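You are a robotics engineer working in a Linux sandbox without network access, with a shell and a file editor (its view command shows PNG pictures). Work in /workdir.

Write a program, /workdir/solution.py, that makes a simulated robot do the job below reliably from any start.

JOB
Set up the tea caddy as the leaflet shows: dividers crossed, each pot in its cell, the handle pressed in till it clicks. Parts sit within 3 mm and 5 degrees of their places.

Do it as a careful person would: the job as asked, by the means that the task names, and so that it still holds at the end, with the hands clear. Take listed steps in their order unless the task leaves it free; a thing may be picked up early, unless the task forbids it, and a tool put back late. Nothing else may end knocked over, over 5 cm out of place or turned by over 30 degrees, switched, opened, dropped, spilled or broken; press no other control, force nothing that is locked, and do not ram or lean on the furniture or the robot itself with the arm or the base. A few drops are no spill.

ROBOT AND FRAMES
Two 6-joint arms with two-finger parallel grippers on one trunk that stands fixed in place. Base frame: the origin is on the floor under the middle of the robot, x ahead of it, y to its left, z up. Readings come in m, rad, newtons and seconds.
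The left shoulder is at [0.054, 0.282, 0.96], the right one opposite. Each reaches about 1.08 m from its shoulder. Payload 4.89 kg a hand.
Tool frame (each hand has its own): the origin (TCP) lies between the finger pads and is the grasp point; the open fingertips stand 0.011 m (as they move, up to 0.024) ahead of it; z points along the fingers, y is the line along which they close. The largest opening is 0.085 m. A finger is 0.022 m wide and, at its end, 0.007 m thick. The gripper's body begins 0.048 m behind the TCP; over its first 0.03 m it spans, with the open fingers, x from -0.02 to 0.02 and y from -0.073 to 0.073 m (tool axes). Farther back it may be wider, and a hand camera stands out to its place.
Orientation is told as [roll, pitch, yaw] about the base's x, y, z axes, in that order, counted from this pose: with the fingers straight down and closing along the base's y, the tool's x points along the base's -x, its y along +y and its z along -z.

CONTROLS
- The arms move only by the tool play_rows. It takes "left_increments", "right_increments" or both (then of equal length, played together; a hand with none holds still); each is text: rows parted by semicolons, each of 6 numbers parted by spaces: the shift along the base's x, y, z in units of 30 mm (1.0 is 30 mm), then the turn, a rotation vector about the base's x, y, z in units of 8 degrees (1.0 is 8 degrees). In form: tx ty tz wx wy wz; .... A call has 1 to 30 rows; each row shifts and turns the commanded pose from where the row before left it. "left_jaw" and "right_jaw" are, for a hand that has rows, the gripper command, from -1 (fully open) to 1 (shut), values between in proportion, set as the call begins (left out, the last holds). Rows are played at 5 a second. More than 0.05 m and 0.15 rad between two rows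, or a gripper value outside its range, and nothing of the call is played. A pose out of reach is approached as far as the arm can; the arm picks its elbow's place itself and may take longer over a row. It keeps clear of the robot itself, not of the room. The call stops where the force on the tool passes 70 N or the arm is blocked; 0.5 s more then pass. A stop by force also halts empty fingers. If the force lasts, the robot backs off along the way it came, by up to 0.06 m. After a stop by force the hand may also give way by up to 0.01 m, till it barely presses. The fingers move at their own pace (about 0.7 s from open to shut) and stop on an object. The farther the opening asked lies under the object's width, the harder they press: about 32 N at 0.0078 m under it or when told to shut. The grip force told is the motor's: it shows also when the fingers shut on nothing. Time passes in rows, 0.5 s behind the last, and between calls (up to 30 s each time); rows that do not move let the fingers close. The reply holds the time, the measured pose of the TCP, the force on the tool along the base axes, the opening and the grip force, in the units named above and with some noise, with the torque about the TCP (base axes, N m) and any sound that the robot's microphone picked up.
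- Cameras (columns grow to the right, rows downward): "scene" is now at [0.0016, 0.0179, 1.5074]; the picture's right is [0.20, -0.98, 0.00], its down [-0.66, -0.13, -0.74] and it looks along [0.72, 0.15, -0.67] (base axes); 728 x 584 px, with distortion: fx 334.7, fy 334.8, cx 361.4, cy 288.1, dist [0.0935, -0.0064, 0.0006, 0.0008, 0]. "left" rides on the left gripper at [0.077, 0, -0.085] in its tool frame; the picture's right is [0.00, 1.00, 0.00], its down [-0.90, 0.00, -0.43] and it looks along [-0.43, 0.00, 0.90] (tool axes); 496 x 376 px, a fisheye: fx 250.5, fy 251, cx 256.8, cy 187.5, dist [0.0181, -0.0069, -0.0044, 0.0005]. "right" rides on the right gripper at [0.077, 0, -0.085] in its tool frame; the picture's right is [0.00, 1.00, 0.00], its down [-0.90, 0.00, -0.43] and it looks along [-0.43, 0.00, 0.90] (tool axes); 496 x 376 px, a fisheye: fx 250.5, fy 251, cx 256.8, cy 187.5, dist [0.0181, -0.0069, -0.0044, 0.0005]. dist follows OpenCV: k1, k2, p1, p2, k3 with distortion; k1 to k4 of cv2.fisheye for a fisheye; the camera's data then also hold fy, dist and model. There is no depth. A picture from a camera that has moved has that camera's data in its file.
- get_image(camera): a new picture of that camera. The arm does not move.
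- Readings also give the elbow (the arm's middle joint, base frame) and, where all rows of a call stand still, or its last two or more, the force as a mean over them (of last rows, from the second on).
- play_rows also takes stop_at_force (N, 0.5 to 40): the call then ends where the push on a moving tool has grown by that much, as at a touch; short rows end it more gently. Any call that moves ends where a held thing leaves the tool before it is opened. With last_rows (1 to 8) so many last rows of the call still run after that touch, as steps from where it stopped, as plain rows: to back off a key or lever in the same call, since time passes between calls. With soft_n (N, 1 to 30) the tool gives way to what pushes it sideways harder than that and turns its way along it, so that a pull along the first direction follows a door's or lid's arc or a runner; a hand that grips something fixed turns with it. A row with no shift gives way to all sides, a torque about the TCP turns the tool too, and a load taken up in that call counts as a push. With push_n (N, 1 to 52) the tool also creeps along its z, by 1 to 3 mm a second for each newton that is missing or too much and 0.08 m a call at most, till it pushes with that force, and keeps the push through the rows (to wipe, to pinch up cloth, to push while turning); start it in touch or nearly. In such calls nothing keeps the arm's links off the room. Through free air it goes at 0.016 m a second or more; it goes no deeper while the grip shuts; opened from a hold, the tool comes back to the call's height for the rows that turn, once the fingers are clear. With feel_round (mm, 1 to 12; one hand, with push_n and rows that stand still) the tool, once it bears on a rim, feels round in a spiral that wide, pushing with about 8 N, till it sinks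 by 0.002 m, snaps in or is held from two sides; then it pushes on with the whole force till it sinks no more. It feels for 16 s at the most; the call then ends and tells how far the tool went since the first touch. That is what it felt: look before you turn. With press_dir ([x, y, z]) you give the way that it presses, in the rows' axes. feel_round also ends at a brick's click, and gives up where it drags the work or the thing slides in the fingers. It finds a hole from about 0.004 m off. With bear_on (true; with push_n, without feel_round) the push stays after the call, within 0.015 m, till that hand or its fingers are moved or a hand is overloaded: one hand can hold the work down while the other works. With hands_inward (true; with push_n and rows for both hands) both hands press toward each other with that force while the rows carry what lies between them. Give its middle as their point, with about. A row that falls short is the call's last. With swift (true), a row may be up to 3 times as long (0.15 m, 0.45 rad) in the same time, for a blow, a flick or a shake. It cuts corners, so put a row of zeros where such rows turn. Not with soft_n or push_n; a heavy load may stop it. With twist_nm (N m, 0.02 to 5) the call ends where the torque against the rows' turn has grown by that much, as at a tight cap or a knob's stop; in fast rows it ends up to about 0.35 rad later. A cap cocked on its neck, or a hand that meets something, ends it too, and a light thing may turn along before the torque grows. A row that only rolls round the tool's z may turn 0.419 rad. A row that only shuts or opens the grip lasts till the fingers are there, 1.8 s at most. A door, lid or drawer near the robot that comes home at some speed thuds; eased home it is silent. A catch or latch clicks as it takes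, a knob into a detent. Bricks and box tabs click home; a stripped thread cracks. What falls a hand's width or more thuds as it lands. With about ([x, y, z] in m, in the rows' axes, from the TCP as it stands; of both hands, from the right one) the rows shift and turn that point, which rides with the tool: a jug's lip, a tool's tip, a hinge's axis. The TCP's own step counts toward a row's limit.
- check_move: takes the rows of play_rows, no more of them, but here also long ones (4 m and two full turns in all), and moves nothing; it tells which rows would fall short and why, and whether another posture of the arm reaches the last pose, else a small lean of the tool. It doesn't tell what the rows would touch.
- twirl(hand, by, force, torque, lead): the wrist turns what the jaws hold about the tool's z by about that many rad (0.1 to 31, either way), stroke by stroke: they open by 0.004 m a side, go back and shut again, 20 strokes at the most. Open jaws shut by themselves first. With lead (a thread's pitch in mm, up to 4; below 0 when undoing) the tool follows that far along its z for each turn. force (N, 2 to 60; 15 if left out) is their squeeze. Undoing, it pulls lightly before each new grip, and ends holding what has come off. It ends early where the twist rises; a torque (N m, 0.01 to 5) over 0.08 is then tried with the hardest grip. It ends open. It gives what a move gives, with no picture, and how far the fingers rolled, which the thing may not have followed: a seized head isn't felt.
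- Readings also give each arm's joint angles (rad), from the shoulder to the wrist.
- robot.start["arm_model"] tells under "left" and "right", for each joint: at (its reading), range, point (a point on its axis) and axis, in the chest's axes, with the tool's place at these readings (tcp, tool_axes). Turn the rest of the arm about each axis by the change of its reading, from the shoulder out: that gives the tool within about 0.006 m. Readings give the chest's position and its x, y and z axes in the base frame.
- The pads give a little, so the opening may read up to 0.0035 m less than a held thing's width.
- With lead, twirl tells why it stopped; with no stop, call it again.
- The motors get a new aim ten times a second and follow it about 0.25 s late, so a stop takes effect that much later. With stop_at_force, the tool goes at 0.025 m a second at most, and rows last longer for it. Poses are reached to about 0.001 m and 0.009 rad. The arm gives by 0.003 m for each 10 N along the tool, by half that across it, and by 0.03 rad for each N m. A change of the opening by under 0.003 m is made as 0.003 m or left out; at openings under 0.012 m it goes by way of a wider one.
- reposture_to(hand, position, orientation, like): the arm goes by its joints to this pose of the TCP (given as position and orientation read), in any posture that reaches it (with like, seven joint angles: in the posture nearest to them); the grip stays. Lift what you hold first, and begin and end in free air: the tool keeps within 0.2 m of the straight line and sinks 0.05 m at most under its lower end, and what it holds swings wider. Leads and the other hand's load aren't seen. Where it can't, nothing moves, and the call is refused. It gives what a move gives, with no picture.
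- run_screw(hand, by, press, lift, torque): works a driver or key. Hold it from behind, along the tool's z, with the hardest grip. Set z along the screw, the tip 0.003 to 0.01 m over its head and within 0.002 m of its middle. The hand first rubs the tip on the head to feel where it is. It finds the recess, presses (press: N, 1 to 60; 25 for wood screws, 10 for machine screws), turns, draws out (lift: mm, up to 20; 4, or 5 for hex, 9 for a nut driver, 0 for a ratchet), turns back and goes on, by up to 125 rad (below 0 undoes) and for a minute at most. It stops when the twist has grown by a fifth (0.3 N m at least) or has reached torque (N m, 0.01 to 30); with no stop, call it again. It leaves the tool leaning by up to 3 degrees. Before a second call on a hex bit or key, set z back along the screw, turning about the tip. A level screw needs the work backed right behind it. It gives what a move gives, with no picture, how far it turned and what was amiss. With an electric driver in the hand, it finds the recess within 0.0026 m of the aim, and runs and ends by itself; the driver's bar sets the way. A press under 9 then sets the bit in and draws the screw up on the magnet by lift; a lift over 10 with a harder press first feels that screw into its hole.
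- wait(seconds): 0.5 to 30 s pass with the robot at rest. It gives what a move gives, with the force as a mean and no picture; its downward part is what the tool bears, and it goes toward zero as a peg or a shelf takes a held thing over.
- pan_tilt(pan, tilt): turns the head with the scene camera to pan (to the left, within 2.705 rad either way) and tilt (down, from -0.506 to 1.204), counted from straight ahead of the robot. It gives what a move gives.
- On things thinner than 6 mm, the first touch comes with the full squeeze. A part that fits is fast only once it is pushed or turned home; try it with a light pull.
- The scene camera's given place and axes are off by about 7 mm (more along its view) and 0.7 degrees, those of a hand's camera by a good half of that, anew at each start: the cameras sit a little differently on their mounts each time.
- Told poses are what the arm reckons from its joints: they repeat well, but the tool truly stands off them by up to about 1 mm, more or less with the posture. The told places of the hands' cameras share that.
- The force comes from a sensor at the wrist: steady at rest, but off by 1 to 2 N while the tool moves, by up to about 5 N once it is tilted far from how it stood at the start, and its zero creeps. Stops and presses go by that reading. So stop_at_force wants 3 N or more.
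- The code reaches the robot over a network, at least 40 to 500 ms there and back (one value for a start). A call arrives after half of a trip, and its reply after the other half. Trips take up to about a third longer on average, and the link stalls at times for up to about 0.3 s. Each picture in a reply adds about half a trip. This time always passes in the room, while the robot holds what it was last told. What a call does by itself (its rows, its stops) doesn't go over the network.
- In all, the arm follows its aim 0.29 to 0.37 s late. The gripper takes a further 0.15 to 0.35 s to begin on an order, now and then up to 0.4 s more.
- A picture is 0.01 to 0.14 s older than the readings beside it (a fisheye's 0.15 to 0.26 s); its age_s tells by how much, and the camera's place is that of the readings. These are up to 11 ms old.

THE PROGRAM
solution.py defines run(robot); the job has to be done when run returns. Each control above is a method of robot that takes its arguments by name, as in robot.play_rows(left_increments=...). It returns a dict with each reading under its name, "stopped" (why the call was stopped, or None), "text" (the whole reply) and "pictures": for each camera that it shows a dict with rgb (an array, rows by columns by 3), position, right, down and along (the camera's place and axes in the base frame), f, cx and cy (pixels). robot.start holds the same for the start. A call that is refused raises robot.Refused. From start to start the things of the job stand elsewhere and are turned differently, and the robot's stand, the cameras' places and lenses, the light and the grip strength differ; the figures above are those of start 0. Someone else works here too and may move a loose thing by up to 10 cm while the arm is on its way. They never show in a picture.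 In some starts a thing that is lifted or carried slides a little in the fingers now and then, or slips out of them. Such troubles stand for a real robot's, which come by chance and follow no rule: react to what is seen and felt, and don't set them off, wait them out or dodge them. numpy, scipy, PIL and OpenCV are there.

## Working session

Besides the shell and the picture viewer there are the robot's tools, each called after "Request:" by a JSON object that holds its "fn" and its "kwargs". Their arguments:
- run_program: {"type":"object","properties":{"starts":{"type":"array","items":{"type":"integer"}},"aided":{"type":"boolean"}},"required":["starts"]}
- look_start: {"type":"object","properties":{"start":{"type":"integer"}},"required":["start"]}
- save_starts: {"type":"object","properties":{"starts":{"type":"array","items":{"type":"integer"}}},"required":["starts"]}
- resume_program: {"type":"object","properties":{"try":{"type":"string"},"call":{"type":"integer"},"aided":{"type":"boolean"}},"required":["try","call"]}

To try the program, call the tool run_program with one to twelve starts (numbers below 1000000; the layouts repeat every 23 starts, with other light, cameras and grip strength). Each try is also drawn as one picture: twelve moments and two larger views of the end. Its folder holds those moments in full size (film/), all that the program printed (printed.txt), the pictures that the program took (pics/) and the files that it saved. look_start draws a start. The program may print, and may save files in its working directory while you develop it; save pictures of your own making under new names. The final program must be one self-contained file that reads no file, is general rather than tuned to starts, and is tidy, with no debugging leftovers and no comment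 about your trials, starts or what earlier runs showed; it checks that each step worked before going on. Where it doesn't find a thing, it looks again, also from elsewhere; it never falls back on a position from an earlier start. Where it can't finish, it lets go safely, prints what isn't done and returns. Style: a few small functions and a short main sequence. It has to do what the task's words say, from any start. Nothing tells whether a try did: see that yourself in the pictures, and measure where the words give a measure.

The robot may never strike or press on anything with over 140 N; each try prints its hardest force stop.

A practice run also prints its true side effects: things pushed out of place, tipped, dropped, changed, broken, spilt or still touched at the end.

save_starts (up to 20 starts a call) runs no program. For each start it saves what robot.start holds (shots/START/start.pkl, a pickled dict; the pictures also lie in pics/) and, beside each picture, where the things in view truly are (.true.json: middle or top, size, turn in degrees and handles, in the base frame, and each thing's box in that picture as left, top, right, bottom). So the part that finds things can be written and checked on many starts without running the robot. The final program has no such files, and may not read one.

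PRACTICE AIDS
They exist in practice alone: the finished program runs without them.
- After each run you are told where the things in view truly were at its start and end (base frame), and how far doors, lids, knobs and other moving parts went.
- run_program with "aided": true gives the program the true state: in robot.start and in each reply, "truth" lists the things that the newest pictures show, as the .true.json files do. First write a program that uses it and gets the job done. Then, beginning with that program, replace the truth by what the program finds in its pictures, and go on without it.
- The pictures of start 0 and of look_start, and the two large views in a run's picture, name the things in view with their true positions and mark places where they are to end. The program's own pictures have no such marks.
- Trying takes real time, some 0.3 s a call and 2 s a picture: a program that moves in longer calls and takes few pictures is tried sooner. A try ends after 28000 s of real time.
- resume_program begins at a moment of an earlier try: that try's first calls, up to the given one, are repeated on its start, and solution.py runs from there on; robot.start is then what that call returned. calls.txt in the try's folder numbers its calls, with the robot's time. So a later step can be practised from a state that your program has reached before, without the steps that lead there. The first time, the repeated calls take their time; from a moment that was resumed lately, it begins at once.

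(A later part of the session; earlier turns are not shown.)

```bash
cd /workdir; cat src/d_scene.py src/e_plan.py
```

```text
# ---------------------------------------------------------------- knowing where things are

SURE, LIKELY = 0.5, 0.36
LYING = (0.01, 0.01, 0.2 * MM, 0.003, 0.003, 0.1)


class Scene:
    """The arms, the things on the table as last seen, and the latest view."""

    def __init__(self, robot):
        self.robot, self.spread, self.view = robot, None, None
        self.left, self.right = self.arms = Arm(robot, "left"), Arm(robot, "right")
        self.caddy, self.rack = Thing("caddy", CADDY, "oak"), Thing("rack", RACK, "beech")
        self.parts = leaflet()
        for part in self.parts:
            if part.slot is not None:
                part.carrier, part.seat, part.local = self.rack, part.slot, part.slot
        self.things = [self.caddy, self.rack] + self.parts

    def others(self, thing):
        return [other for other in self.things if other is not thing]

    def riders(self, carrier):
        return [part for part in self.parts if part.carrier is carrier]

    def partner(self, arm):
        return self.right if arm is self.left else self.left

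    def sought(self, thing):
        """What to look for, and what may hide it. Wooden parts count as one with their carrier."""
        riders = [part for part in self.riders(thing) if part.shape is not POT]
        boxes = [np.sort(apply(part.seat, b), axis=0).round(6) for part in riders for b in part.shape.boxes]
        if not riders:
            return thing, self.others(thing)
        if thing is self.rack:
            laden = Thing(thing.name, Blocks([*boxes, RACK.boxes[0]], boxes, RACK.turns, 3 * MM), riders[0].colour)
        else:
            laden = Thing(thing.name, Blocks([*CADDY.boxes, *boxes], RIM), thing.colour)
        laden.pose = thing.pose
        return laden, [other for other in self.others(thing) if other not in riders]

    def match(self, views, thing, centre, radius, span=np.pi, least=SURE):
        """Takes over a standing thing's pose from the view that shows it best. False if none does."""
        sought, others = self.sought(thing)
        centre, stances = np.array([*centre[:2], TABLE_HEIGHT]), upright(thing, span)
        score, pose = max((search(view, sought, centre, radius, stances, others) for view in views), key=cost_of)
        note('match', views, thing, score, pose, radius)  # dbg
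        if score > least:
            thing.pose = pose
        return score > least

    def follow(self, view, thing):
        """Finds a loose thing at or near its known pose."""
        if thing in self.parts and not thing.stands:
            score, pose = best_fit([view], thing, [thing.pose], self.others(thing), LYING)
            note('match', [view], thing, score, pose, 0)  # dbg
            thing.pose = pose if score > LIKELY else thing.pose
            return score > LIKELY
        return any(self.match([view], thing, thing.middle, *manner)
                   for manner in ((0.02, 6 * DEG), (0.13, 40 * DEG), (0.02, 6 * DEG, LIKELY)))

    def look(self, arm, focus=None):
        """Takes a picture and keeps up with the loose things in it, the one in focus aside."""
        view = self.view = arm.look()
        note('view', view, self)  # dbg
        for thing in self.things:
            if thing.carrier or thing is focus or norm(thing.middle - view.eye) > 0.4 or not arm.calibrated:
                continue
            sought, others = self.sought(thing)
            if share_in_view(view, sought, others) > 0.6 and agreement(view, sought, others) < SURE:
                self.follow(view, thing)
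        return view

    def around(self, arm, point, distance, turn=0.0):
        """New views of a point from several sides."""
        for twist, lean, aside in ((-90, 0, 0.06), (0, 10, 0.06), (90, 0, 0.06), (30, 25, -0.03)):
            pose = arm.vantage(point, distance, turn + twist * DEG, aside, lean * DEG)
            if pose is not None:
                travel(self, arm, pose, opening=0.085)
                yield self.look(arm)

    def lookouts(self, centre):
        """New views of a place on the table, from one standpoint after another."""
        arm = next((arm for arm in self.arms if self.riders(arm)), self.left)
        for shift in ((0, 0), (0, -0.15), (0, 0.15), (-0.15, 0), (0.15, 0)):
            pose = arm.vantage(np.array([*(centre[:2] + shift), TABLE_HEIGHT]), 0.22, aside=0.03)
            if pose is not None:
                travel(self, arm, pose, opening=None if self.riders(arm) else 0.085)
                yield self.look(arm)
        travel(self, arm, arm.rest)
        yield View(self.robot.get_image(camera="scene")["pictures"]["scene"])

    def find(self, thing, centre, radius):
        """Looks for a standing thing from several places until it is found."""
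        if not any(self.match([view], thing, centre, radius) for view in self.lookouts(centre)):
            raise Stuck(f"the {thing.name} was not found")

    def find_lost(self, part):
        """Looks for a part that may lie in any way: where it was lost, then farther off."""
        others, last = self.others(part), part.pose
        part.carrier, part.local = None, NOWHERE
        for shift in ((0, 0), (0, -0.22), (-0.18, 0), (0.18, 0), (0, 0.22), (0, -0.44), (0, 0)):
            centre = np.array([*(last[:2, 3] + shift), TABLE_HEIGHT])
            views = list(self.around(self.left, centre, 0.2))
            if len(views) < 2:
                continue
            guesses = tumbled(views, part, centre, 0.2, others)
            if part.seat is not None:
                guesses.append(self.rack.pose @ part.seat)
            score, pose = best_fit(views, part, guesses + [self.caddy.pose @ part.home], others)
            note('tumbled', views, part, score, pose, centre)  # dbg
            if score > LIKELY:
                part.pose, part.lost = pose, False
                return
        raise Stuck(f"the {part.name} was not found")

    def confirm(self, arm, thing):
        """Looks at a loose thing from where the hand is. True if it is still about where it was."""
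        known, view = thing.pose, self.look(arm, thing)
        if self.follow(view, thing):
            return norm((thing.pose - known)[:3, 3]) < 0.012 and norm(turn_between(known, thing.pose)) < 5 * DEG
        if thing in self.parts:
            raise Mishap(f"the {thing.name} is not where it was")
        self.find(thing, thing.middle, 0.2)
        return False

    def refine(self, part, slack, axes):
        """Fits a part that rides on something to the latest view. Returns the agreement."""
        part.pose = fit([self.view], part.shape, part.pose, slack, self.others(part), axes=axes)
        score = agreement(self.view, part, self.others(part))
        note('refine', self.view, part, score)  # dbg
        return score


def survey(scene):
    """Finds all things, calibrates the left camera and tells the caddy's front from its back."""
    pictures, left = scene.robot.start["pictures"], scene.left
    head = View(pictures["scene"])
    views = [head] + [View(pictures[arm.hand], arm) for arm in scene.arms]
    ahead = head.camera[:3, 2]
    middle = head.eye + ahead * (TABLE_HEIGHT - head.eye[2]) / ahead[2]
    loose = [thing for thing in scene.things if not thing.carrier]
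    for thing in [thing for thing in loose if not scene.match(views, thing, middle, 0.5)]:
        scene.find(thing, middle, 0.5)
    views = calibrate(scene, left)
    for thing in loose[1:]:
        scene.match(views, thing, thing.middle, 0.02, 6 * DEG)
    face_front(scene, views)
    left.swing_limit = left.posture(raised(scene.parts[-1].pose, 0.1) @ DOWN)[0] + 1.5 * DEG
    scene.spread = Delaunay([thing.middle[:2] for thing in loose])


def calibrate(scene, arm):
    """Finds how the camera truly sits on its gripper, from views of the caddy. Returns the views."""
    caddy = scene.caddy
    for _ in range(3):
        square = wrap(4 * (heading(caddy.pose) - np.arctan2(*(caddy.middle - arm.base)[1::-1]))) / 4
        views, guesses = [], []
        for view in scene.around(arm, apply(caddy.pose, 0.05 * UP), 0.08, square):
            if scene.follow(view, caddy):
                views.append(view)
                guesses.append(caddy.pose)
        if len(views) < 3:
            scene.find(caddy, caddy.middle, 0.3)
            continue
        whole, others = scene.sought(caddy)
        start, slack = frame(*caddy.middle[:2], TABLE_HEIGHT, yaw=heading(caddy.pose)), (0.02, 0.02, *[1e-5] * 3, 0.1)
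        whole.pose = caddy.pose = fit(views, whole.shape, start, slack, others, (20, 3, 1.5, 1.5), guesses=guesses)
        scores = [agreement(view, whole, others) for view in views]
        note('calibrated', arm, caddy, scores)  # dbg
        if np.mean(scores) > SURE and min(scores) > LIKELY:
            arm.calibrated = True
            return views
        arm.correction = np.eye(4)
    raise Stuck("the caddy could not be measured")


def face_front(scene, views):
    """Turns the caddy's pose so that its lettered wall is the front."""
    caddy, votes = scene.caddy, 0.0
    for view, (turn, sign) in itertools.product(views, ((0.0, 1), (np.pi, -1))):
        marks = lettering(view, caddy.pose @ frame(yaw=turn), scene.others(caddy))
        note('lettering', turn, marks, heading(caddy.pose))  # dbg
        if marks is not None:
            votes += sign * np.log(marks / 0.055)
    if votes < 0:
        caddy.pose = caddy.pose @ frame(yaw=np.pi)


# ---------------------------------------------------------------- travelling

def skyline(things):
    """For each centimetre of the table, the height that clears everything near it."""
    heights = np.full((256, 256), TABLE_HEIGHT + 0.072)
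    for thing in things:
        np.maximum.at(heights, tuple(np.rint(thing.points[:, :2].T / 0.01).astype(int) % 256), thing.points[:, 2])
    return ndimage.maximum_filter(heights, 7, mode="wrap") + 0.014


def headroom(heights, body, pose):
    """How far a pose must be raised for these points of the hand to pass over everything."""
    points = apply(pose, body)
    return max(0.0, (heights[tuple(np.rint(points[:, :2].T / 0.01).astype(int) % 256)] - points[:, 2]).max())


def hand_points(opening, shape=None, pose=None):
    points = gripper(round(opening / MM)).points[::3]
    return points if shape is None else np.vstack([points, apply(pose, shape.points[::5])])


def travel(scene, arm, goal, opening=None, alone=True):
    """Lifts the hand, takes it over everything in its way, and ends at a safe height over `goal`."""
    other, load = scene.partner(arm), scene.riders(arm)
    if alone and norm((other.aim - other.rest)[:3, 3]) > 0.02:
        travel(scene, other, other.rest, alone=False)
    heights = skyline([thing for thing in scene.things if thing.carrier not in scene.arms])
    body = hand_points(opening or arm.opening, *[item for part in load for item in (part.shape, part.local)])
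    for _ in range(3):
        lift = headroom(heights, body, arm.aim)
        if lift > 0.02 and opening:
            arm.go(raised(arm.aim, lift), step=0.025, still=0)
            lift = 0.0
        start, end = raised(arm.aim, lift), raised(goal, headroom(heights, body, goal))
        rise = [raised(arm.aim, by) for by in (0.004, 0.014, 0.034) if by < lift] + [start] * (2 if lift > 0.01 else 0)
        poses = arm.line(start, end)
        lifts = ndimage.maximum_filter1d([headroom(heights, body, pose) for pose in poses], 3)
        over = [raised(pose, by) for pose, by in zip(poses[:-1], lifts)]
        arrived = arm.go(*rise, *over, end, opening=opening, step=0.048)
        if load and not arm.holds_on:
            raise Mishap(f"the {load[0].name} slipped out")
        if arrived:
            return
    raise Mishap(f"the {arm.hand} arm did not get through")


# ---------------------------------------------------------------- planning

MEETING_POINT = np.array([0.72, 0.02, TABLE_HEIGHT + 0.1])
RELEASE = 10 * MM

# `tool` is the tool's pose in the part's frame. The fingers tip a divider in its slot by `rock`
# where the hand needs the room. A target is a place on a carrier or, with none, on the table.
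Grip = collections.namedtuple("Grip", "cost tool width opening rock", defaults=[np.eye(4)])
Target = collections.namedtuple("Target", "carrier place")


def pose_of(target):
    return target.carrier.pose @ target.place if target.carrier else target.place


def hand_at(tool, opening):
    hand = Thing("hand", gripper(round(opening / MM)), None)
    hand.pose = tool
    return hand


def clearance(scene, part, tool, opening):
    """The least gap between the gripper and anything but the part."""
    hand = hand_at(tool, opening)
    points = apply(tool, hand.shape.points)
    points = points[points[:, 2] < TABLE_HEIGHT + 0.135]
    gaps = [0.02, *(points[:, 2] - TABLE_HEIGHT)]
    for other in scene.others(part):
        if len(points) and min(gaps) > 0 and norm(other.middle - tool[:3, 3]) < 0.3:
            gaps.append(other.distance(points).min())
            if gaps[-1] < 0.02:
                gaps.append(hand.distance(other.points).min())
    return min(gaps)


def holds(shape):
    """The grips by which a standing shape is set in its place, leaning more or less along the pads."""
    handling = HANDLING[shape]
    for lean, along in itertools.product(np.array([0, 10, 20, 30, 40, 45, -15, -30, -45]) * DEG, handling.places):
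        tips = frame(along, 0, handling.tips + 0.011 * abs(np.sin(lean)), pitch=-lean)
        yield Grip(8 * abs(along), tips @ DOWN @ frame(z=-fingertip(handling.width)), handling.width, handling.opening)


@functools.cache
def pinches(shape):
    """Grips from all sides of a shape."""
    grips, closing = [], {"x": frame(yaw=np.pi / 2), "y": np.eye(4), "z": frame(roll=np.pi / 2)}
    for rank, (axis, width, xs, zs, depths) in enumerate(PINCHES[shape]):
        shut, width = gripper(round(width) + 2), width * MM
        turns = shape.turns[::2] if shape is POT and axis == "y" else (0.0, np.pi)
        for x, z, depth, angle in itertools.product({*xs, *np.negative(xs)}, zs, depths, np.arange(24) * 15 * DEG):
            tool = frame(x * MM, 0, z * MM) @ closing[axis] @ frame(pitch=angle) @ frame(z=depth * MM - fingertip(width))
            cost = 0.15 * rank + 0.4 * (depth < depths[0]) + 0.003 * abs(x)
            for turn in turns:
                turned = frame(yaw=turn) @ tool if len(turns) > 2 else tool @ frame(yaw=turn)
                if shut.distance(apply(inv(turned), shape.points[::4])).min() > 0:
                    grips.append(Grip(cost, turned, width, min(width + 0.016, 0.085)))
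    return sorted(grips, key=cost_of)


def best_turn(scene, arm, part, pose, tool, opening, heights):
    """The cost and turn of the best of a symmetric part's like poses, for a hand that holds it so."""
    best = (np.inf, None)
    body = hand_points(opening, part.shape, inv(tool))
    turns = [(arm.strain(pose @ frame(yaw=turn) @ tool), frame(yaw=turn)) for turn in part.shape.turns]
    for strain, turn in sorted(turns, key=cost_of):
        if strain >= best[0]:
            break
        hand = pose @ turn @ tool
        cost = max(strain, arm.strain(raised(hand, headroom(heights, body, hand))))
        if cost < best[0]:
            gap = clearance(scene, part, hand, opening)
            best = min(best, (cost + max(0, 0.8 - gap / 0.012) if gap > MM else np.inf, turn), key=cost_of)
    return best


def best_grip(scene, arm, part, target):
    """The least awkward grip by which an arm takes a part straight to a target, or None."""
    best, heights, end = Grip(np.inf, None, 0, 0), skyline(scene.others(part)), pose_of(target)
    rolls = (0, -6 * DEG, 6 * DEG) if part.carrier is scene.rack and part.shape is not HANDLE else (0,)
    for grip, roll in itertools.product(holds(part.shape), rolls):
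        rock, cost = frame(z=6 * MM, roll=roll) @ frame(z=-6 * MM), grip.cost + abs(roll)
        start = part.pose @ rock
        least = [min(arm.strain(pose @ frame(yaw=turn) @ grip.tool) for turn in part.shape.turns) for pose in (start, end)]
        if cost + sum(least) < best.cost:
            take, turn = best_turn(scene, arm, part, start, grip.tool, grip.opening, heights)
            cost += take + best_turn(scene, arm, part, end, grip.tool, grip.width + RELEASE, heights)[0]
            if cost < best.cost:
                best = grip._replace(cost=cost, tool=turn @ grip.tool, rock=rock)
    return best if best.cost < np.inf else None


def setters(scene, part):
    """The arms that may set a part in place. The left one, whose camera is calibrated, comes first."""
    return scene.arms if part.shape is POT else [scene.left]


def stopovers(scene, part):
    """Targets where a part can wait: free slots or, for a pot, roomy spots between the things."""
    if part.shape is not POT:
        slots = [HANDLE_ASIDE, part.slot] if part.shape is HANDLE else [part.slot, scene.parts[0].slot]
        taken = [rider.local[1, 3] for rider in scene.riders(scene.rack)]
        return [Target(scene.rack, slot) for slot in slots if all(abs(slot[1, 3] - y) > 0.02 for y in taken)]
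    ground = np.array([*scene.caddy.middle[:2], TABLE_HEIGHT]) + grid(0.4, 0.02)
    ground = ground[scene.spread.find_simplex(ground[:, :2]) >= 0]
    room = np.min([other.distance(ground + 0.015 * UP) for other in scene.others(part)], axis=0)
    costs = norm(ground - MEETING_POINT, axis=1) / 5 - np.minimum(room, 0.08)
    spots = [frame(*ground[i]) for i in np.argsort(costs) if room[i] > 0.035]
    return [Target(None, spot) for spot in distinct(spots, lambda spot: spot[:3, 3], 0.05)[:6]]


def meeting(scene, shape, grips):
    """The pose in which both hands can hold a shape by their grips (a dict by arm), or None."""
    left, right = (grips[arm].tool for arm in scene.arms)
    if not -0.2 < left[:3, 2] @ right[:3, 2] < 0.4 or norm((left - right)[:3, 3]) < 0.035:
        return None
    up, across = -unit(left[:3, 2] + right[:3, 2]), unit(right[:3, 2] - left[:3, 2])
    pose = np.eye(4)
    pose[:3, :3] = np.cross(across, up), across, up
    pose[:3, 3] = MEETING_POINT - apply(pose, (left + right)[:3, 3] / 2)
    heights = skyline([thing for thing in scene.things if thing.carrier not in scene.arms])
    pose = raised(pose, headroom(heights, np.vstack([shape.points[::5], apply(left, hand_points(0.04)),
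                                                     apply(right, hand_points(0.04))]), pose))
    for arm, back in itertools.product(scene.arms, (0.1, 0.0, 0.03)):
        mine, other = grips[arm], grips[scene.partner(arm)]
        hand = hand_at(mine.tool @ frame(z=-back), mine.opening + RELEASE)
        if arm.strain(pose @ hand.pose) == np.inf:
            return None
        if back < 0.1 and hand.distance(hand_at(other.tool, other.opening).points).min() < 8 * MM:
            return None
    return pose


def passes(scene, part, arm, grip, finals):
    """The steps that take a part from this grip to one of `finals` by way of the other hand, or None."""
    other = scene.partner(arm)
    for final in finals[other]:
        if meeting(scene, part.shape, {arm: grip, other: final}) is not None:
            return [(other, final)]
    for helping in pinches(part.shape):
        if helping.cost < 0.4 and meeting(scene, part.shape, {arm: grip, other: helping}) is not None:
            for final in finals[arm]:
                if meeting(scene, part.shape, {arm: final, other: helping}) is not None:
                    return [(other, helping), (arm, final)]
    return None


def approach(tool):
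    """The steepest way up along the pads of a tool."""
    return unit(UP - tool[2, 1] * tool[:3, 1])


def plan_rescue(scene, part, targets):
    """Steps that pinch a fallen part and pass it from hand to hand until it is held rightly, or None."""
    finals, heights = {arm: [] for arm in scene.arms}, skyline(scene.others(part))
    for arm, grip in itertools.product(setters(scene, part), sorted(holds(part.shape), key=cost_of)[:5]):
        if any(best_turn(scene, arm, part, pose_of(target), grip.tool, grip.width + RELEASE, heights)[0] < np.inf
               for target in targets):
            finals[arm] += [grip._replace(tool=frame(yaw=turn) @ grip.tool) for turn in part.shape.turns]
    options = [(grip.cost + arm.strain(part.pose @ grip.tool) + (not arm.calibrated), arm, grip)
               for arm in scene.arms for grip in pinches(part.shape)]
    for cost, arm, grip in sorted(options, key=cost_of):
        tool = part.pose @ grip.tool
        if cost < np.inf and arm.strain(raised(tool, 0.09)) < np.inf and has_room(scene, part, tool, grip.opening):
            steps = passes(scene, part, arm, grip, finals)
            if steps:
                return [(arm, grip), *steps]
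    return None


def has_room(scene, part, tool, opening):
    """Whether the open hand can come down to this pose."""
    return all(clearance(scene, part, frame(*back * approach(tool)) @ tool, opening) > 0.5 * MM for back in (0, 0.025))


def plan(scene, part, target):
    """The steps, each an arm and its grip, that take a part to a target or to a stopover."""
    targets = [target] + stopovers(scene, part)
    for goal, arm in itertools.product(targets[:1 if part.carrier else None], setters(scene, part)):
        grip = best_grip(scene, arm, part, goal)
        if grip:
            return [(arm, grip)]
    steps = plan_rescue(scene, part, targets)
    if not steps:
        raise Stuck(f"no way was found to move the {part.name}")
    return steps
```

```bash
cd /workdir; cat src/f_job.py; echo ------------------; cat src_016/f_job.py; echo -----------; cat src/z_debug.py
```

```text
# ---------------------------------------------------------------- handling the parts

IN_RACK = (4 * MM, 1.5 * MM, 0.05 * MM, 0.01, 0.0002, 0.02)
IN_CADDY = (2 * MM, 2 * MM, 0.3 * MM, 0.002, 0.002, 0.02)
AS_GRIPPED = (0.02 * MM, 0.5 * MM, 0.02 * MM, 0.004, 0.0003, 0.006)
AS_SHIFTED = (2 * MM, 0.5 * MM, 2 * MM, 0.004, 0.0003, 0.006)
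AS_TWISTED = (4 * MM, 0.5 * MM, 4 * MM, 0.004, 0.05, 0.006)
CAUGHT = 16 * MM


def pick(scene, part, arm, grip):
    """Grips a part after a close look. False if it has moved, so that a new plan is needed."""
    if not arm.calibrated:
        calibrate(scene, arm)
    travel(scene, arm, part.pose @ grip.rock @ grip.tool, opening=grip.opening)
    if not scene.confirm(arm, part.carrier or part):
        return False
    if part.carrier:
        part.local = frame(*part.local[:2, 3], part.seat[2, 3], yaw=heading(part.local))
        if scene.refine(part, IN_RACK, part.pose) < LIKELY:
            raise Mishap(f"the {part.name} is not where it was")
    goal = (level(part.pose) if tilt(part.pose) < 3 * DEG else part.pose) @ grip.rock @ grip.tool
    if not has_room(scene, part, goal, grip.opening):
        return False
    way = 0.025 * approach(goal)
    rise = headroom(skyline(scene.things), hand_points(grip.opening), frame(*way) @ goal) * UP
    arm.settle(frame(*way + rise) @ goal, 2)
    arm.probe(-rise, -way, force=5, step=4 * MM)
    shut_on(part, arm, grip, goal)
    return True


def shut_on(part, arm, grip, goal):
    """Shuts the fingers, which should stand at `goal`, and checks that they hold the part."""
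    if norm((arm.pose - goal)[:3, 3]) > 5 * MM:
        raise Mishap(f"the fingers met something on the way to the {part.name}")
    arm.go(opening=0.0, still=5)
    note('gripped', arm, part)  # dbg
    if abs(arm.opening - grip.width) > 3.5 * MM:
        raise Mishap(f"the {part.name} is not between the fingers")
    short = apply(inv(arm.pose), goal[:3, 3])
    part.carrier, part.local, arm.held_width = arm, frame(short[0], 0, short[2]) @ inv(grip.tool), arm.opening


def hand_over(scene, part, given, taker, grip):
    """Passes a part from the hand that holds it by the grip `given` to the other hand."""
    giver = part.carrier
    pose = meeting(scene, part.shape, {giver: given, taker: grip})
    if pose is None:
        raise Mishap(f"there is no room to pass the {part.name} on")
    travel(scene, giver, pose @ inv(part.local))
    if giver.calibrated:
        scene.look(giver)
        check_grip(scene, part)
    travel(scene, taker, part.pose @ grip.tool @ frame(z=-0.1), opening=grip.opening + RELEASE, alone=False)
    taker.settle(part.pose @ grip.tool @ frame(z=-0.045), 1)
    if taker.calibrated:
        scene.look(taker)
        check_grip(scene, part)
    goal = part.pose @ grip.tool
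    taker.settle(goal @ frame(z=-0.04), 1)
    taker.probe(0.04 * goal[:3, 2], force=5, step=4 * MM)
    shut_on(part, taker, grip, goal)
    giver.go(opening=given.opening + RELEASE, still=4)
    giver.go(giver.aim @ frame(z=-0.1), step=0.015)


def check_grip(scene, part):
    """Measures how a part sits in the fingers. A slide is believed only where it shows clearly."""
    gripped, results, thin = part.pose, [], part.shape in (SHORT, LONG)
    kinds = ((AS_GRIPPED, 0.0), (AS_SHIFTED, 0.1 if thin else 0.0), (AS_TWISTED, 0.15 if thin else 0.06))
    for slide, (slack, doubt) in itertools.product(np.arange(4) * 4 * MM, kinds):
        part.pose = raised(gripped, -slide)
        results.append((scene.refine(part, slack, part.carrier.pose) - doubt - 0.05 * (slide > 0), part.local))
    part.local = max(results, key=cost_of)[1]
    note('held', part, results)  # dbg


def put(scene, part, targets):
    """Carries the held part to the first target in reach, lowers it until it rests, and lets go."""
    arm = part.carrier
    for _ in range(4):
        target = reachable(scene, part, targets)
        depth = HANDLING[part.shape].depth if target.carrier is scene.caddy else 0.0
        if depth and part.shape is not POT and misplacement(part, target, across=True) < 2 * MM:
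            break
        travel(scene, arm, pose_of(target) @ inv(part.local))
        if arm.calibrated and not take_aim(scene, part, target, depth):
            continue
        goal = pose_of(target) @ inv(part.local)
        arm.settle(raised(goal, depth + 0.018), 4 if depth and part.shape is not POT else 2)
        if lower(arm, part, goal[2, 3], depth):
            return let_go(scene, part, target)
    raise Mishap(f"the {part.name} did not go in")
------------------


# ---------------------------------------------------------------- handling the parts

HANDLE_ASIDE = frame(0, -61 * MM, 8 * MM)
IN_RACK = (4 * MM, 1.5 * MM, 0.05 * MM, 0.01, 0.0002, 0.02)
IN_CADDY = (2 * MM, 2 * MM, 2 * MM, 0.02, 0.02, 0.02)
AS_GRIPPED = (0.02 * MM, 0.5 * MM, 0.02 * MM, 0.004, 0.0003, 0.006)
AS_SLID = (4 * MM, 0.5 * MM, 4 * MM, 0.004, 0.05, 0.006)


def pick(scene, plan):
    """Grips a part after a close look. False if it has moved, so that a new plan is needed."""
    arm, part, handling = plan.arm, plan.part, HANDLING[plan.part.shape]
    if not arm.calibrated:
        calibrate(scene, arm)
    travel(scene, arm, part.pose @ plan.rock @ plan.grip, opening=handling.take)
    if not scene.confirm(arm, part.carrier or part):
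        return False
    if part.carrier:
        part.local = frame(*part.local[:2, 3], part.seat[2, 3], yaw=heading(part.local))
        scene.refine(scene.view, part, IN_RACK, part.pose)
    grasp = level(part.pose) @ plan.rock @ plan.grip
    if clearance(scene, part, grasp, handling.take) < MM:
        return False
    arm.settle(raised(grasp, part.points[:, 2].max() + 0.018 - grasp[2, 3] + fingertip(handling.width)), 2)
    if not arm.sink(grasp[2, 3], 5, 4 * MM) and arm.pose[2, 3] > grasp[2, 3] + 4 * MM:
        raise Mishap(f"the fingers met something on the way to the {part.name}")
    arm.go(opening=0.0, still=5)
    note('gripped', arm, part)  # dbg
    if not holds_on(arm, part):
        raise Mishap(f"the {part.name} is not between the fingers")
    short = apply(inv(arm.pose), grasp[:3, 3])
    part.carrier, part.local = arm, frame(short[0], 0, short[2]) @ inv(plan.grip)
    return True


def check_grip(scene, view, part):
    """Measures how a part sits in the fingers. A slide is believed only where it shows clearly."""
    gripped, results = part.local, []
    for slack, doubt in ((AS_GRIPPED, 0.0), (AS_SLID, 0.12 if part.shape in (SHORT, LONG) else 0.03)):
        part.local = gripped
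        results.append((scene.refine(view, part, slack, part.carrier.pose) - doubt, part.local))
    part.local = max(results, key=cost_of)[1]


def place(scene, plan):
    """Carries the held part to its place, lowers it until it rests, and lets go."""
    arm, part, handling = plan.arm, plan.part, HANDLING[plan.part.shape]
    depth = handling.depth if plan.carrier is scene.caddy else 0.0
    snug = depth and part.shape is not POT

    def goal():
        return (level(plan.carrier.pose) @ plan.place if plan.carrier else plan.place) @ inv(part.local)

    for attempt in range(4):
        travel(scene, arm, goal())
        if plan.carrier and not scene.confirm(arm, plan.carrier):
            continue
        check_grip(scene, scene.view if plan.carrier else scene.look(arm), part)
        if snug:
            arm.settle(raised(goal(), depth + 0.016), 1)
            if not scene.confirm(arm, plan.carrier):
                continue
            check_grip(scene, scene.view, part)
        arm.settle(raised(goal(), depth + 0.006), 4 if snug else 2)
        if lower(arm, part, goal()[2, 3], depth):
            part.ride(plan.carrier)
            part.seat = plan.place
            arm.go(opening=handling.leave, still=4)
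            travel(scene, arm, arm.aim)
            return
    raise Mishap(f"the {part.name} did not go in")


def lower(arm, part, height, depth):
    """Lowers the held part, feeling round where it catches. True if it came down to that height."""
    catch = 14 * MM
    arm.sink(height - 6 * MM)
    note('lowered', arm, height)  # dbg
    for radius in (2, 3, 4):
        if depth and arm.pose[2, 3] > height + catch and holds_on(arm, part):
            arm.go(push_n=6, feel_round=radius, press_dir=[0, 0, -1])
            note('lowered', arm, height)  # dbg
    if not holds_on(arm, part):
        raise Mishap(f"the {part.name} slipped out")
    if arm.pose[2, 3] > height + catch:
        return False
    if depth and part.shape is HANDLE:
        return press(arm, height)
    if depth and arm.pose[2, 3] > height + 2.5 * MM:
        arm.sink(height - 6 * MM, 10)
        note('lowered', arm, height)  # dbg
    return True


def press(arm, height):
    """Pushes the handle down, harder each time, until it clicks."""
    for force in (25, 32, 40):
        arm.sink(height - 0.03, force, 3 * MM)
        note('lowered', arm, height)  # dbg
        if arm.reply.get("heard"):
            return True
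    return False


def move(scene, plan):
    """Carries out a plan and checks the outcome. True if the part stands where it was to go."""
    arm, part = plan.arm, plan.part
    note('plan', plan)  # dbg
    if not pick(scene, plan):
        return False
    place(scene, plan)
    scene.confirm(arm, plan.carrier or part)
    if plan.carrier:
        scene.refine(scene.view, part, IN_CADDY, part.pose)
    return True


def recover(scene, arm, part):
    arm.go(still=3)
    scene.look(arm)
    if part.carrier is arm and holds_on(arm, part):
        raise Stuck("still holding")
    if part.carrier is arm:
        part.ride(None)
        part.pose = frame(*part.pose[:2, 3], TABLE_HEIGHT)
    arm.go(opening=HANDLING[part.shape].take, still=4)
    travel(scene, arm, arm.aim)
    scene.look(arm)
    if not part.carrier:
        scene.find(part, part.pose[:3, 3], 0.2, upright(part))


def bring(scene, part, carrier, place):
    for _ in range(6):
        plan = plan_move(scene, part, carrier, place)
        try:
            if move(scene, plan) and plan.carrier is carrier:
                return
        except Mishap as mishap:
            print(f"Trying again: {mishap}.")
            recover(scene, plan.arm, part)
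    raise Stuck(f"the {part.name} could not be put in its place")


def run(robot):
    scene = Scene(robot)
    note('scene', scene)  # dbg
    survey(scene)
    for part in scene.parts:
        if part.shape is LONG:
            bring(scene, scene.parts[-1], scene.rack, HANDLE_ASIDE)
        bring(scene, part, scene.caddy, part.home)
    for arm in scene.arms:
        travel(scene, arm, arm.rest)
-----------


# ---- development only
import pickle, resource, time, traceback
LOG = dict(calls=[], notes=[])
LINES = []
STATE = dict(n=0, t=0.0, truth={}, robot=None)


def fmt(T):
    return '(%.1f %.1f %.1f | %.2f %.2f %.2f)' % (*T[:3, 3] * 1e3, *Rotation.from_matrix(T[:3, :3]).as_euler('xyz', degrees=True))


def note(kind, *a):
    def say(*t):
        line = ' '.join(map(str, ('[%d %.1fs cpu%.0f]' % (STATE['n'], STATE['t'], time.process_time()), *t)))
        LINES.append(line)
        if STATE.get('replay'):
            print(line)
    if kind == 'go':
        arm, goal, opt = a
        r, h = arm.reply, arm.hand
        extra = {k: v for k, v in r.items() if not k.startswith(('left_', 'right_', 'chest', 'head', 'left joints', 'right joints')) and k not in ('text', 'time_s', 'stopped', 'truth', 'pictures')}
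        say('  go', h[0], fmt(goal @ DOWN), 'err', np.round((arm.pose - goal)[:3, 3] * 1e3, 1), np.round(turn_between(goal, arm.pose) * 1e3), 'F', r[h + '_ft_force'], 'T', r[h + '_wrist_torque'], 'w %.1f' % (arm.opening * 1e3), r[h + '_grasp_force'], opt or '', (r['stopped'] or '')[:90], extra or '')
    elif kind == 'match':
        views, thing, score, pose, radius = a
        say('  match', thing.name, 'r%.2f' % radius, '%.2f' % score, fmt(pose), 'd', np.round((pose - thing.pose)[:3, 3] * 1e3, 1))
    elif kind == 'view':
        pass
    elif kind == 'refine':
        view, part, score = a
        say('  refine', part.name, '%.2f' % score, fmt(part.pose), 'local', fmt(inv(part.local) @ DOWN if isinstance(part.carrier, Arm) else part.local))
    elif kind == 'calibrated':
        say('calibrated', a[0].hand, fmt(a[0].correction), 'caddy', fmt(a[1].pose), np.round(a[2], 2))
    elif kind == 'lettering':
        if a[1] is not None: say('lettering', a[0], '%.3f' % a[1], 'heading %.1f' % np.degrees(a[2]))
    elif kind == 'plan':
        p = a[0]
        STATE['part'] = p.part.name
        say('PLAN', p.part.name, p.arm.hand, 'cost %.2f' % p.cost, 'grip', fmt(p.rock @ p.grip @ DOWN), 'to', p.carrier and p.carrier.name, fmt(p.place))
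    elif kind == 'gripped':
        say('gripped', a[1].name, 'w %.1f' % (a[0].opening * 1e3))
    elif kind == 'lowered':
        say('lowered to %.1f mm over its seat' % ((a[0].pose[2, 3] - a[1]) * 1e3))
    elif kind == 'scene':
        STATE['scene'] = a[0]
    elif kind == 'say':
        say(*a)
    else:
        LOG['notes'].append((kind, STATE['n'], a))
    if kind in ('view', 'match', 'refine') and 'hook' in STATE:
        STATE['hook'](kind, *a)


def watch(reply):
    """Prints what truly changed: in the tool's frame for a held thing."""
    reply = STATE['reading'] = {**STATE.get('reading', {}), **reply}
    things = reply.get('truth') or []
    things = things if isinstance(things, list) else things.get('things', [])
    known = STATE['truth']
    for t in things:
        name, c = t['name'], np.array(t.get('centre', [0, 0, 0]))
        if name.startswith('green mailer'):
            continue
        if name == 'short divider':
            pair = [k for k in known if k.startswith(name)]
            mates = [u for u in things if u['name'] == name]
            if len(pair) < 2 and all(norm(known[k][0] - c) > 0.02 for k in pair):
                name += str(len(pair))
            elif len(mates) == 2 and len(pair) == 2:
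                o = np.array([u for u in mates if u is not t][0]['centre'])
                a, b = (known[k][0] for k in pair)
                name = pair[0] if min(norm(a - c), norm(b - o)) <= min(norm(b - c), norm(a - o)) else pair[1]
            else:
                name = min(pair, key=lambda k: norm(known[k][0] - c))
        local = None
        for h in ('left', 'right'):
            T = frame(*reply[h + '_position'], *reply[h + '_orientation']) @ DOWN
            q = apply(inv(T), c)
            if reply[h + '_grasp_force'] > 10 and reply[h + '_width'] > 0.002 and norm(q) < 0.09 and abs(q[1]) < 0.006 and t['name'].replace('caddy ', '') in STATE.get('part', '').replace('first ', '').replace('second ', '').split('|'):
                local = q
        if name in known:
            c0, l0, t0 = known[name]
            if local is not None and l0 is not None:
                if norm(local - l0) > 0.0022 or (abs(t['tilt'] - t0['tilt']) > 2 and t['tilt'] > t0['tilt']):
                    note('say', '    TRUTH SLID', name, np.round(l0 * 1e3, 1), '->', np.round(local * 1e3, 1), 'tilt', t['tilt'])
                else:
                    local = l0
            elif norm(c - c0) > 0.0018 or abs(t['tilt'] - t0['tilt']) > 1 or abs(wrap((t['yaw'] - t0['yaw']) * DEG)) > 2.5 * DEG:
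                if l0 is None and local is None:
                    note('say', '    TRUTH MOVED', name, np.round(c0 * 1e3), t0['yaw'], '->', np.round(c * 1e3), t['yaw'], 'tilt', t['tilt'])
            if l0 is not None and local is None:
                note('say', '    TRUTH LEFT', name, np.round(c * 1e3), t['yaw'], 'tilt', t['tilt'])
        known[name] = c, local, t


class Recorder:
    def __init__(self, robot):
        self.robot, self.start, self.Refused = robot, robot.start, robot.Refused
        LOG['start'] = dict(robot.start)
        LOG['calls'].clear()
        STATE.update(n=0)
        STATE['truth'] = {}
        watch(robot.start)

    def __getattr__(self, name):
        def call(**kw):
            reply = getattr(self.robot, name)(**kw)
            STATE['n'] += 1
            STATE['t'] = reply.get('time_s', STATE['t'])
            LOG['calls'].append((name, kw, dict(reply)))
            watch(reply)
            return reply
        return call


real_run, real_bring, real_print = run, bring, print


def bring(scene, part, *a):
    try:
        real_bring(scene, part, *a)
    except Stuck as stuck:
        if not GO_ON:
            raise
        print('STUCK', stuck)
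        for arm in scene.arms:
            if scene.riders(arm):
                raise
        part.carrier, part.local = None, frame(z=-9)


def print(*a, **k):
    real_print(*a, **k)
    if not STATE.get('replay'):
        LINES.append('[%d] PRINT ' % STATE['n'] + ' '.join(map(str, a)))


GO_ON = True


def run(robot):
    try:
        real_run(Recorder(robot))
    except Exception:
        print(traceback.format_exc())
    if not STATE.get('replay'):
        pickle.dump(LOG, open('log.pkl', 'wb'))
        note('say', 'rss', resource.getrusage(0).ru_maxrss // 1024)
        open('debug.txt', 'w').write('\n'.join(LINES) + '\n')
        LINES.clear()
```

```bash
cd /workdir; for r in runs/016_start{2,5,7,8,10} runs/015_start{0,1,4,6}; do echo $r; awk '/lowered/{f=1} f&&/refine/{printf "%s ", $0; print ""; f=0}' $r/debug.txt | sed -E 's/.*refine (.*) ([0-9]\.[0-9]+) \(.*local (.*)/\1 \2 \3/' | awk '{printf "%s; ", $0} END{print ""}' | cut -c1-1200; done; grep -n "lowered" runs/016_start5/debug.txt | tail -8; tail -12 runs/016_start5/debug.txt | cut -c1-260
```

```text
runs/016_start2
first short divider 0.78 (-30.0 -0.1 11.1 | 0.51 -1.37 90.00) ; second short divider 0.79 (30.0 1.2 9.2 | -0.06 -0.90 90.33) ; handle 0.86 (0.9 -61.3 7.6 | -0.18 -0.87 0.04) ; long divider 0.81 (0.7 0.4 8.9 | -0.08 -1.06 0.09) ; cardamom pot 0.73 (59.3 29.4 10.8 | -0.27 -0.09 89.89) ; sugar pot 0.71 (-0.4 29.7 11.1 | -0.02 -0.51 45.04) ; tea pot 0.64 (-60.0 27.7 9.9 | 0.33 1.03 89.77) ; milk powder pot 0.71 (59.7 -30.5 11.3 | -0.57 0.28 104.89) ; coffee pot 0.54 (-2.2 -31.1 11.0 | 0.87 2.82 44.88) ; ginger pot 0.66 (-59.0 -29.5 11.7 | -0.34 -0.48 74.92) ; handle 0.75 (0.7 -0.4 17.8 | -0.22 -0.25 0.08) ; 
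runs/016_start5
first short divider 0.79 (-29.6 0.7 11.5 | -0.66 -0.78 -90.10) ; second short divider 0.76 (29.6 -0.5 10.3 | 0.31 -0.79 -90.48) ; handle 0.84 (1.3 -61.5 8.2 | -0.24 -0.70 0.00) ; long divider 0.81 (-0.1 -0.0 11.6 | -0.10 0.68 0.21) ; cardamom pot 0.74 (58.4 29.9 11.4 | -0.03 0.11 29.83) ; sugar pot 0.74 (0.9 29.8 11.1 | -0.47 -0.76 0.14) ; tea pot 0.71 (-60.1 29.4 12.1 | -0.22 -0.03 15.01) ; milk powder pot 0.64 (58.1 -29.0 11.2 | 0.09 0.51 -14.89) ; coffee pot 0.64 (-1.6 -28.8 11.6 | -0.24 0.55 -15.05) ; ginger pot 0.68 (-59.8 -28.2 10.8 | 0.08 0.17 -44.88) ; handle 0.78 (1.9 -0.9 16.6 | -0.43 -1.19 0.20) ; 
runs/016_start7
first short divider 0.78 (-29.5 -0.0 10.8 | -0.08 -1.28 89.77) ; second short divider 0.84 (29.6 -0.3 11.2 | -0.23 -1.01 89.92) ; handle 0.88 (0.1 -61.8 6.2 | -0.35 -0.28 0.05) ; long divider 0.81 (-0.5 -0.2 10.1 | 0.18 -0.18 -179.93) ; cardamom pot 0.68 (60.3 29.9 11.4 | -0.07 0.23 -179.97) ; sugar pot 0.70 (-0.1 29.9 11.1 | 0.19 0.30 -165.01) ; tea pot 0.67 (-58.4 28.9 10.2 | 0.18 0.33 -150.21) ; milk powder pot 0.67 (60.3 -30.9 12.4 | 0.07 0.75 149.84) ; coffee pot 0.54 (0.6 -30.8 9.4 | 1.17 0.48 -179.95) ; ginger pot 0.65 (-58.3 -30.9 12.0 | 0.25 1.03 165.13) ; handle 0.78 (-0.3 0.9 16.1 | -0.43 -0.28 180.00) ; 
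runs/016_start8
first short divider 0.80 (-29.7 -1.3 9.8 | 0.10 -1.06 -89.67) ; second short divider 0.80 (29.7 -1.7 9.2 | 0.25 -1.59 -89.59) ; handle 0.90 (0.5 -61.4 6.6 | -0.20 -0.31 -0.03) ; long divider 0.75 (0.3 -0.0 12.4 | -0.06 -1.12 179.98) ; cardamom pot 0.68 (60.2 31.0 11.4 | 0.72 1.21 -89.90) ; sugar pot 0.67 (-1.3 28.5 11.1 | -0.11 -0.60 -105.13) ; tea pot 0.59 (-56.8 30.8 9.9 | 1.20 1.39 -104.82) ; milk powder pot 0.73 (59.1 -28.1 11.1 | 0.10 0.56 -105.05) ; coffee pot 0.57 (-0.4 -29.6 9.4 | -0.27 0.55 -29.84) ; ginger pot 0.67 (-58.6 -29.8 10.4 | 0.10 0.09 -104.87) ; handle 0.77 (-0.7 -1.5 16.4 | 0.61 -0.38 179.71) ; 
runs/016_start10
first short divider 0.72 (-29.5 -0.9 10.4 | -0.22 -0.06 -89.95) ; second short divider 0.73 (29.8 -0.6 10.6 | -0.02 0.13 -89.86) ; handle 0.89 (1.3 -61.4 7.0 | -0.22 -0.87 -0.01) ; long divider 0.78 (0.3 0.2 10.7 | -0.11 0.29 0.02) ; cardamom pot 0.66 (56.3 27.9 10.2 | -0.03 1.16 60.13) ; sugar pot 0.75 (-0.1 29.8 11.1 | -0.01 -0.45 30.17) ; tea pot 0.65 (-61.0 29.4 10.3 | 0.62 1.26 15.06) ; milk powder pot 0.67 (59.1 -30.2 10.6 | -0.22 -0.56 -14.89) ; coffee pot 0.63 (-1.5 -29.3 11.6 | -0.08 0.44 -14.92) ; ginger pot 0.71 (-59.1 -29.8 11.4 | -0.44 -0.37 -15.13) ; handle 0.78 (1.5 -0.2 16.7 | -0.09 -0.94 -0.02) ; 
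runs/015_start0
first short divider 0.72 (-29.5 -0.9 10.1 | 0.23 -0.27 -90.16) ; second short divider 0.76 (29.7 0.7 11.4 | 0.10 -0.52 -90.05) ; handle 0.85 (0.1 -61.0 5.9 | 0.03 -0.24 -0.00) ; long divider 0.77 (0.6 -0.2 10.5 | -0.17 0.14 0.16) ; cardamom pot 0.66 (57.3 29.8 11.4 | 0.46 0.54 30.15) ; sugar pot 0.67 (-0.3 29.2 10.8 | -0.66 -0.67 30.18) ; tea pot 0.68 (-60.7 28.5 11.2 | -0.01 0.91 30.01) ; milk powder pot 0.64 (58.1 -28.5 10.8 | 0.13 0.77 -15.07) ; coffee pot 0.51 (-2.8 -31.0 11.3 | 0.37 1.44 44.71) ; ginger pot 0.69 (-60.2 -30.5 11.5 | -0.31 -0.43 60.04) ; handle 0.76 (0.8 -0.7 15.0 | -0.31 -0.77 0.08) ; 
runs/015_start1
first short divider 0.77 (-30.0 0.5 11.3 | -0.55 -0.78 -90.13) ; second short divider 0.77 (29.1 -1.5 8.5 | -0.47 -1.15 -90.27) ; handle 0.84 (1.4 -61.6 6.9 | -0.28 -1.00 0.02) ; long divider 0.77 (0.9 0.7 9.6 | 0.27 -0.42 0.13) ; cardamom pot 0.72 (58.7 29.6 11.6 | 0.33 -0.16 -14.94) ; sugar pot 0.68 (-0.2 28.8 10.7 | 0.03 -0.65 15.08) ; tea pot 0.69 (-59.9 29.7 11.8 | 0.01 0.11 15.26) ; milk powder pot 0.67 (57.4 -28.3 11.5 | 0.59 0.83 -29.86) ; coffee pot 0.58 (-2.4 -27.0 10.2 | 0.72 2.10 -14.95) ; ginger pot 0.67 (-58.7 -30.7 11.0 | 0.24 -0.54 -30.05) ; handle 0.71 (1.2 -0.2 16.9 | -0.14 -0.03 -0.06) ; 
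runs/015_start4
first short divider 0.83 (-29.2 -1.5 9.2 | 0.17 -1.43 -90.17) ; second short divider 0.82 (29.7 -0.1 10.7 | 0.60 -1.54 -90.29) ; handle 0.87 (1.2 -60.2 6.9 | 0.44 -0.91 0.03) ; long divider 0.78 (0.8 0.2 9.1 | 0.16 -0.88 -0.04) ; cardamom pot 0.72 (59.2 30.0 11.6 | 0.02 -0.38 -0.07) ; sugar pot 0.74 (0.2 29.5 11.4 | 0.08 -0.29 0.19) ; tea pot 0.67 (-58.7 29.9 11.7 | -0.43 -0.47 -0.21) ; milk powder pot 0.64 (59.2 -28.7 10.7 | -0.02 0.33 -29.89) ; coffee pot 0.58 (-0.5 -27.3 9.6 | 0.59 0.68 -30.13) ; ginger pot 0.69 (-58.2 -29.9 10.8 | -0.20 -0.21 -14.68) ; handle 0.77 (1.3 0.7 17.1 | 0.34 -0.26 -0.08) ; 
runs/015_start6
first short divider 0.76 (-29.8 -0.8 9.7 | -0.64 -0.80 -90.15) ; second short divider 0.76 (29.1 -0.8 10.0 | -0.12 -0.70 -90.16) ; handle 0.87 (0.9 -60.9 7.2 | 0.08 -0.71 0.04) ; long divider 0.80 (0.3 -0.1 10.6 | 0.11 0.31 0.05) ; cardamom pot 0.67 (58.3 29.1 11.4 | -0.53 0.51 0.24) ; sugar pot 0.72 (-0.4 29.3 11.2 | -0.28 -0.64 -15.11) ; tea pot 0.67 (-60.4 29.5 11.1 | -0.32 0.29 -0.04) ; milk powder pot 0.45 (1.7 -1.6 80.4 | 0.09 1.32 -30.00) ; milk powder pot 0.69 (57.6 -28.2 11.0 | 1.07 1.42 -14.85) ; coffee pot 0.59 (-0.8 -28.7 9.8 | 0.79 0.91 -15.00) ; ginger pot 0.67 (-60.2 -28.9 11.7 | 0.32 1.00 -14.94) ; handle 0.78 (1.0 -0.1 17.4 | -0.04 -0.60 0.05) ; 
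148:[83 191.7s cpu24] lowered to 1.5 mm over its seat
169:[97 221.7s cpu25] lowered to 1.9 mm over its seat
188:[109 248.1s cpu26] lowered to 1.7 mm over its seat
207:[121 275.0s cpu27] lowered to 0.6 mm over its seat
228:[135 304.2s cpu29] lowered to 0.6 mm over its seat
248:[148 333.2s cpu30] lowered to 0.8 mm over its seat
277:[166 367.6s cpu31] lowered to 0.9 mm over its seat
279:[167 369.6s cpu31] lowered to -0.9 mm over its seat
[166 367.6s cpu31]   go l (742.5 90.9 864.4 | 0.02 -0.51 -2.43) err [0.2 0.1 6.8] [-2.  2.  0.] F [0.5, 0.1, 0.7] T [-0.02, 0.13, 0.0] w 17.7 37.0 {'stop_at_force': 4} stopped in row 20 (left hand): the force on the tool changed by as much as was asked; the  {
[166 367.6s cpu31] lowered to 0.9 mm over its seat
[167 369.6s cpu31]   go l (742.7 91.0 840.3 | -0.11 -0.40 -2.41) err [ 0.5 -0.1 29.1] [-0. -7. -0.] F [-0.3, 0.0, 0.2] T [-0.03, -0.12, -0.02] w 17.7 36.9 {'stop_at_force': 25} stopped in row 7 (left hand): the force on the tool changed by as much as was asked
[167 369.6s cpu31] lowered to -0.9 mm over its seat
[168 371.9s cpu31]     TRUTH LEFT caddy handle [743.  92. 814.] -2.0 tilt 0
[168 371.9s cpu31]   go l (743.2 90.9 869.4 | -0.11 -0.80 -2.41) err [0. 0. 0.] [ 0.  1. -0.] F [0.2, 0.0, -0.1] T [-0.02, 0.03, 0.0] w 32.5 0.0 {'left_jaw': 0.24705882352941178}  
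[169 374.3s cpu31]   go l (743.2 90.9 904.0 | -0.11 -0.76 -2.41) err [-0.8 -0.1  0.3] [-0. -1.  0.] F [0.0, -0.3, -0.4] T [0.02, 0.0, -0.02] w 32.5 0.1   
[170 374.3s cpu31]   match caddy r0.02 0.75 (741.9 91.1 740.1 | -0.00 0.00 -2.55) d [ 0.2 -0.2  0.1]
[170 374.3s cpu31]   refine handle 0.78 (743.7 90.0 756.7 | -0.43 -1.19 -2.35) local (1.9 -0.9 16.6 | -0.43 -1.19 0.20)
[171 378.3s cpu31]   go l (422.1 324.2 1088.7 | 0.00 0.00 6.04) err [ 0.3 -0.7 -0.7] [ 4. -2. -2.] F [0.4, -0.2, -0.1] T [0.04, 0.06, 0.0] w 32.5 0.0   
[172 379.7s cpu31]   go r (432.1 -377.7 1099.1 | 0.00 0.00 -14.36) err [ 0.3  0.7 -0.2] [-5. -2.  5.] F [-0.5, -0.5, -0.2] T [0.08, -0.06, -0.01] w 85.1 0.0   
[172 379.7s cpu31] rss 218
```

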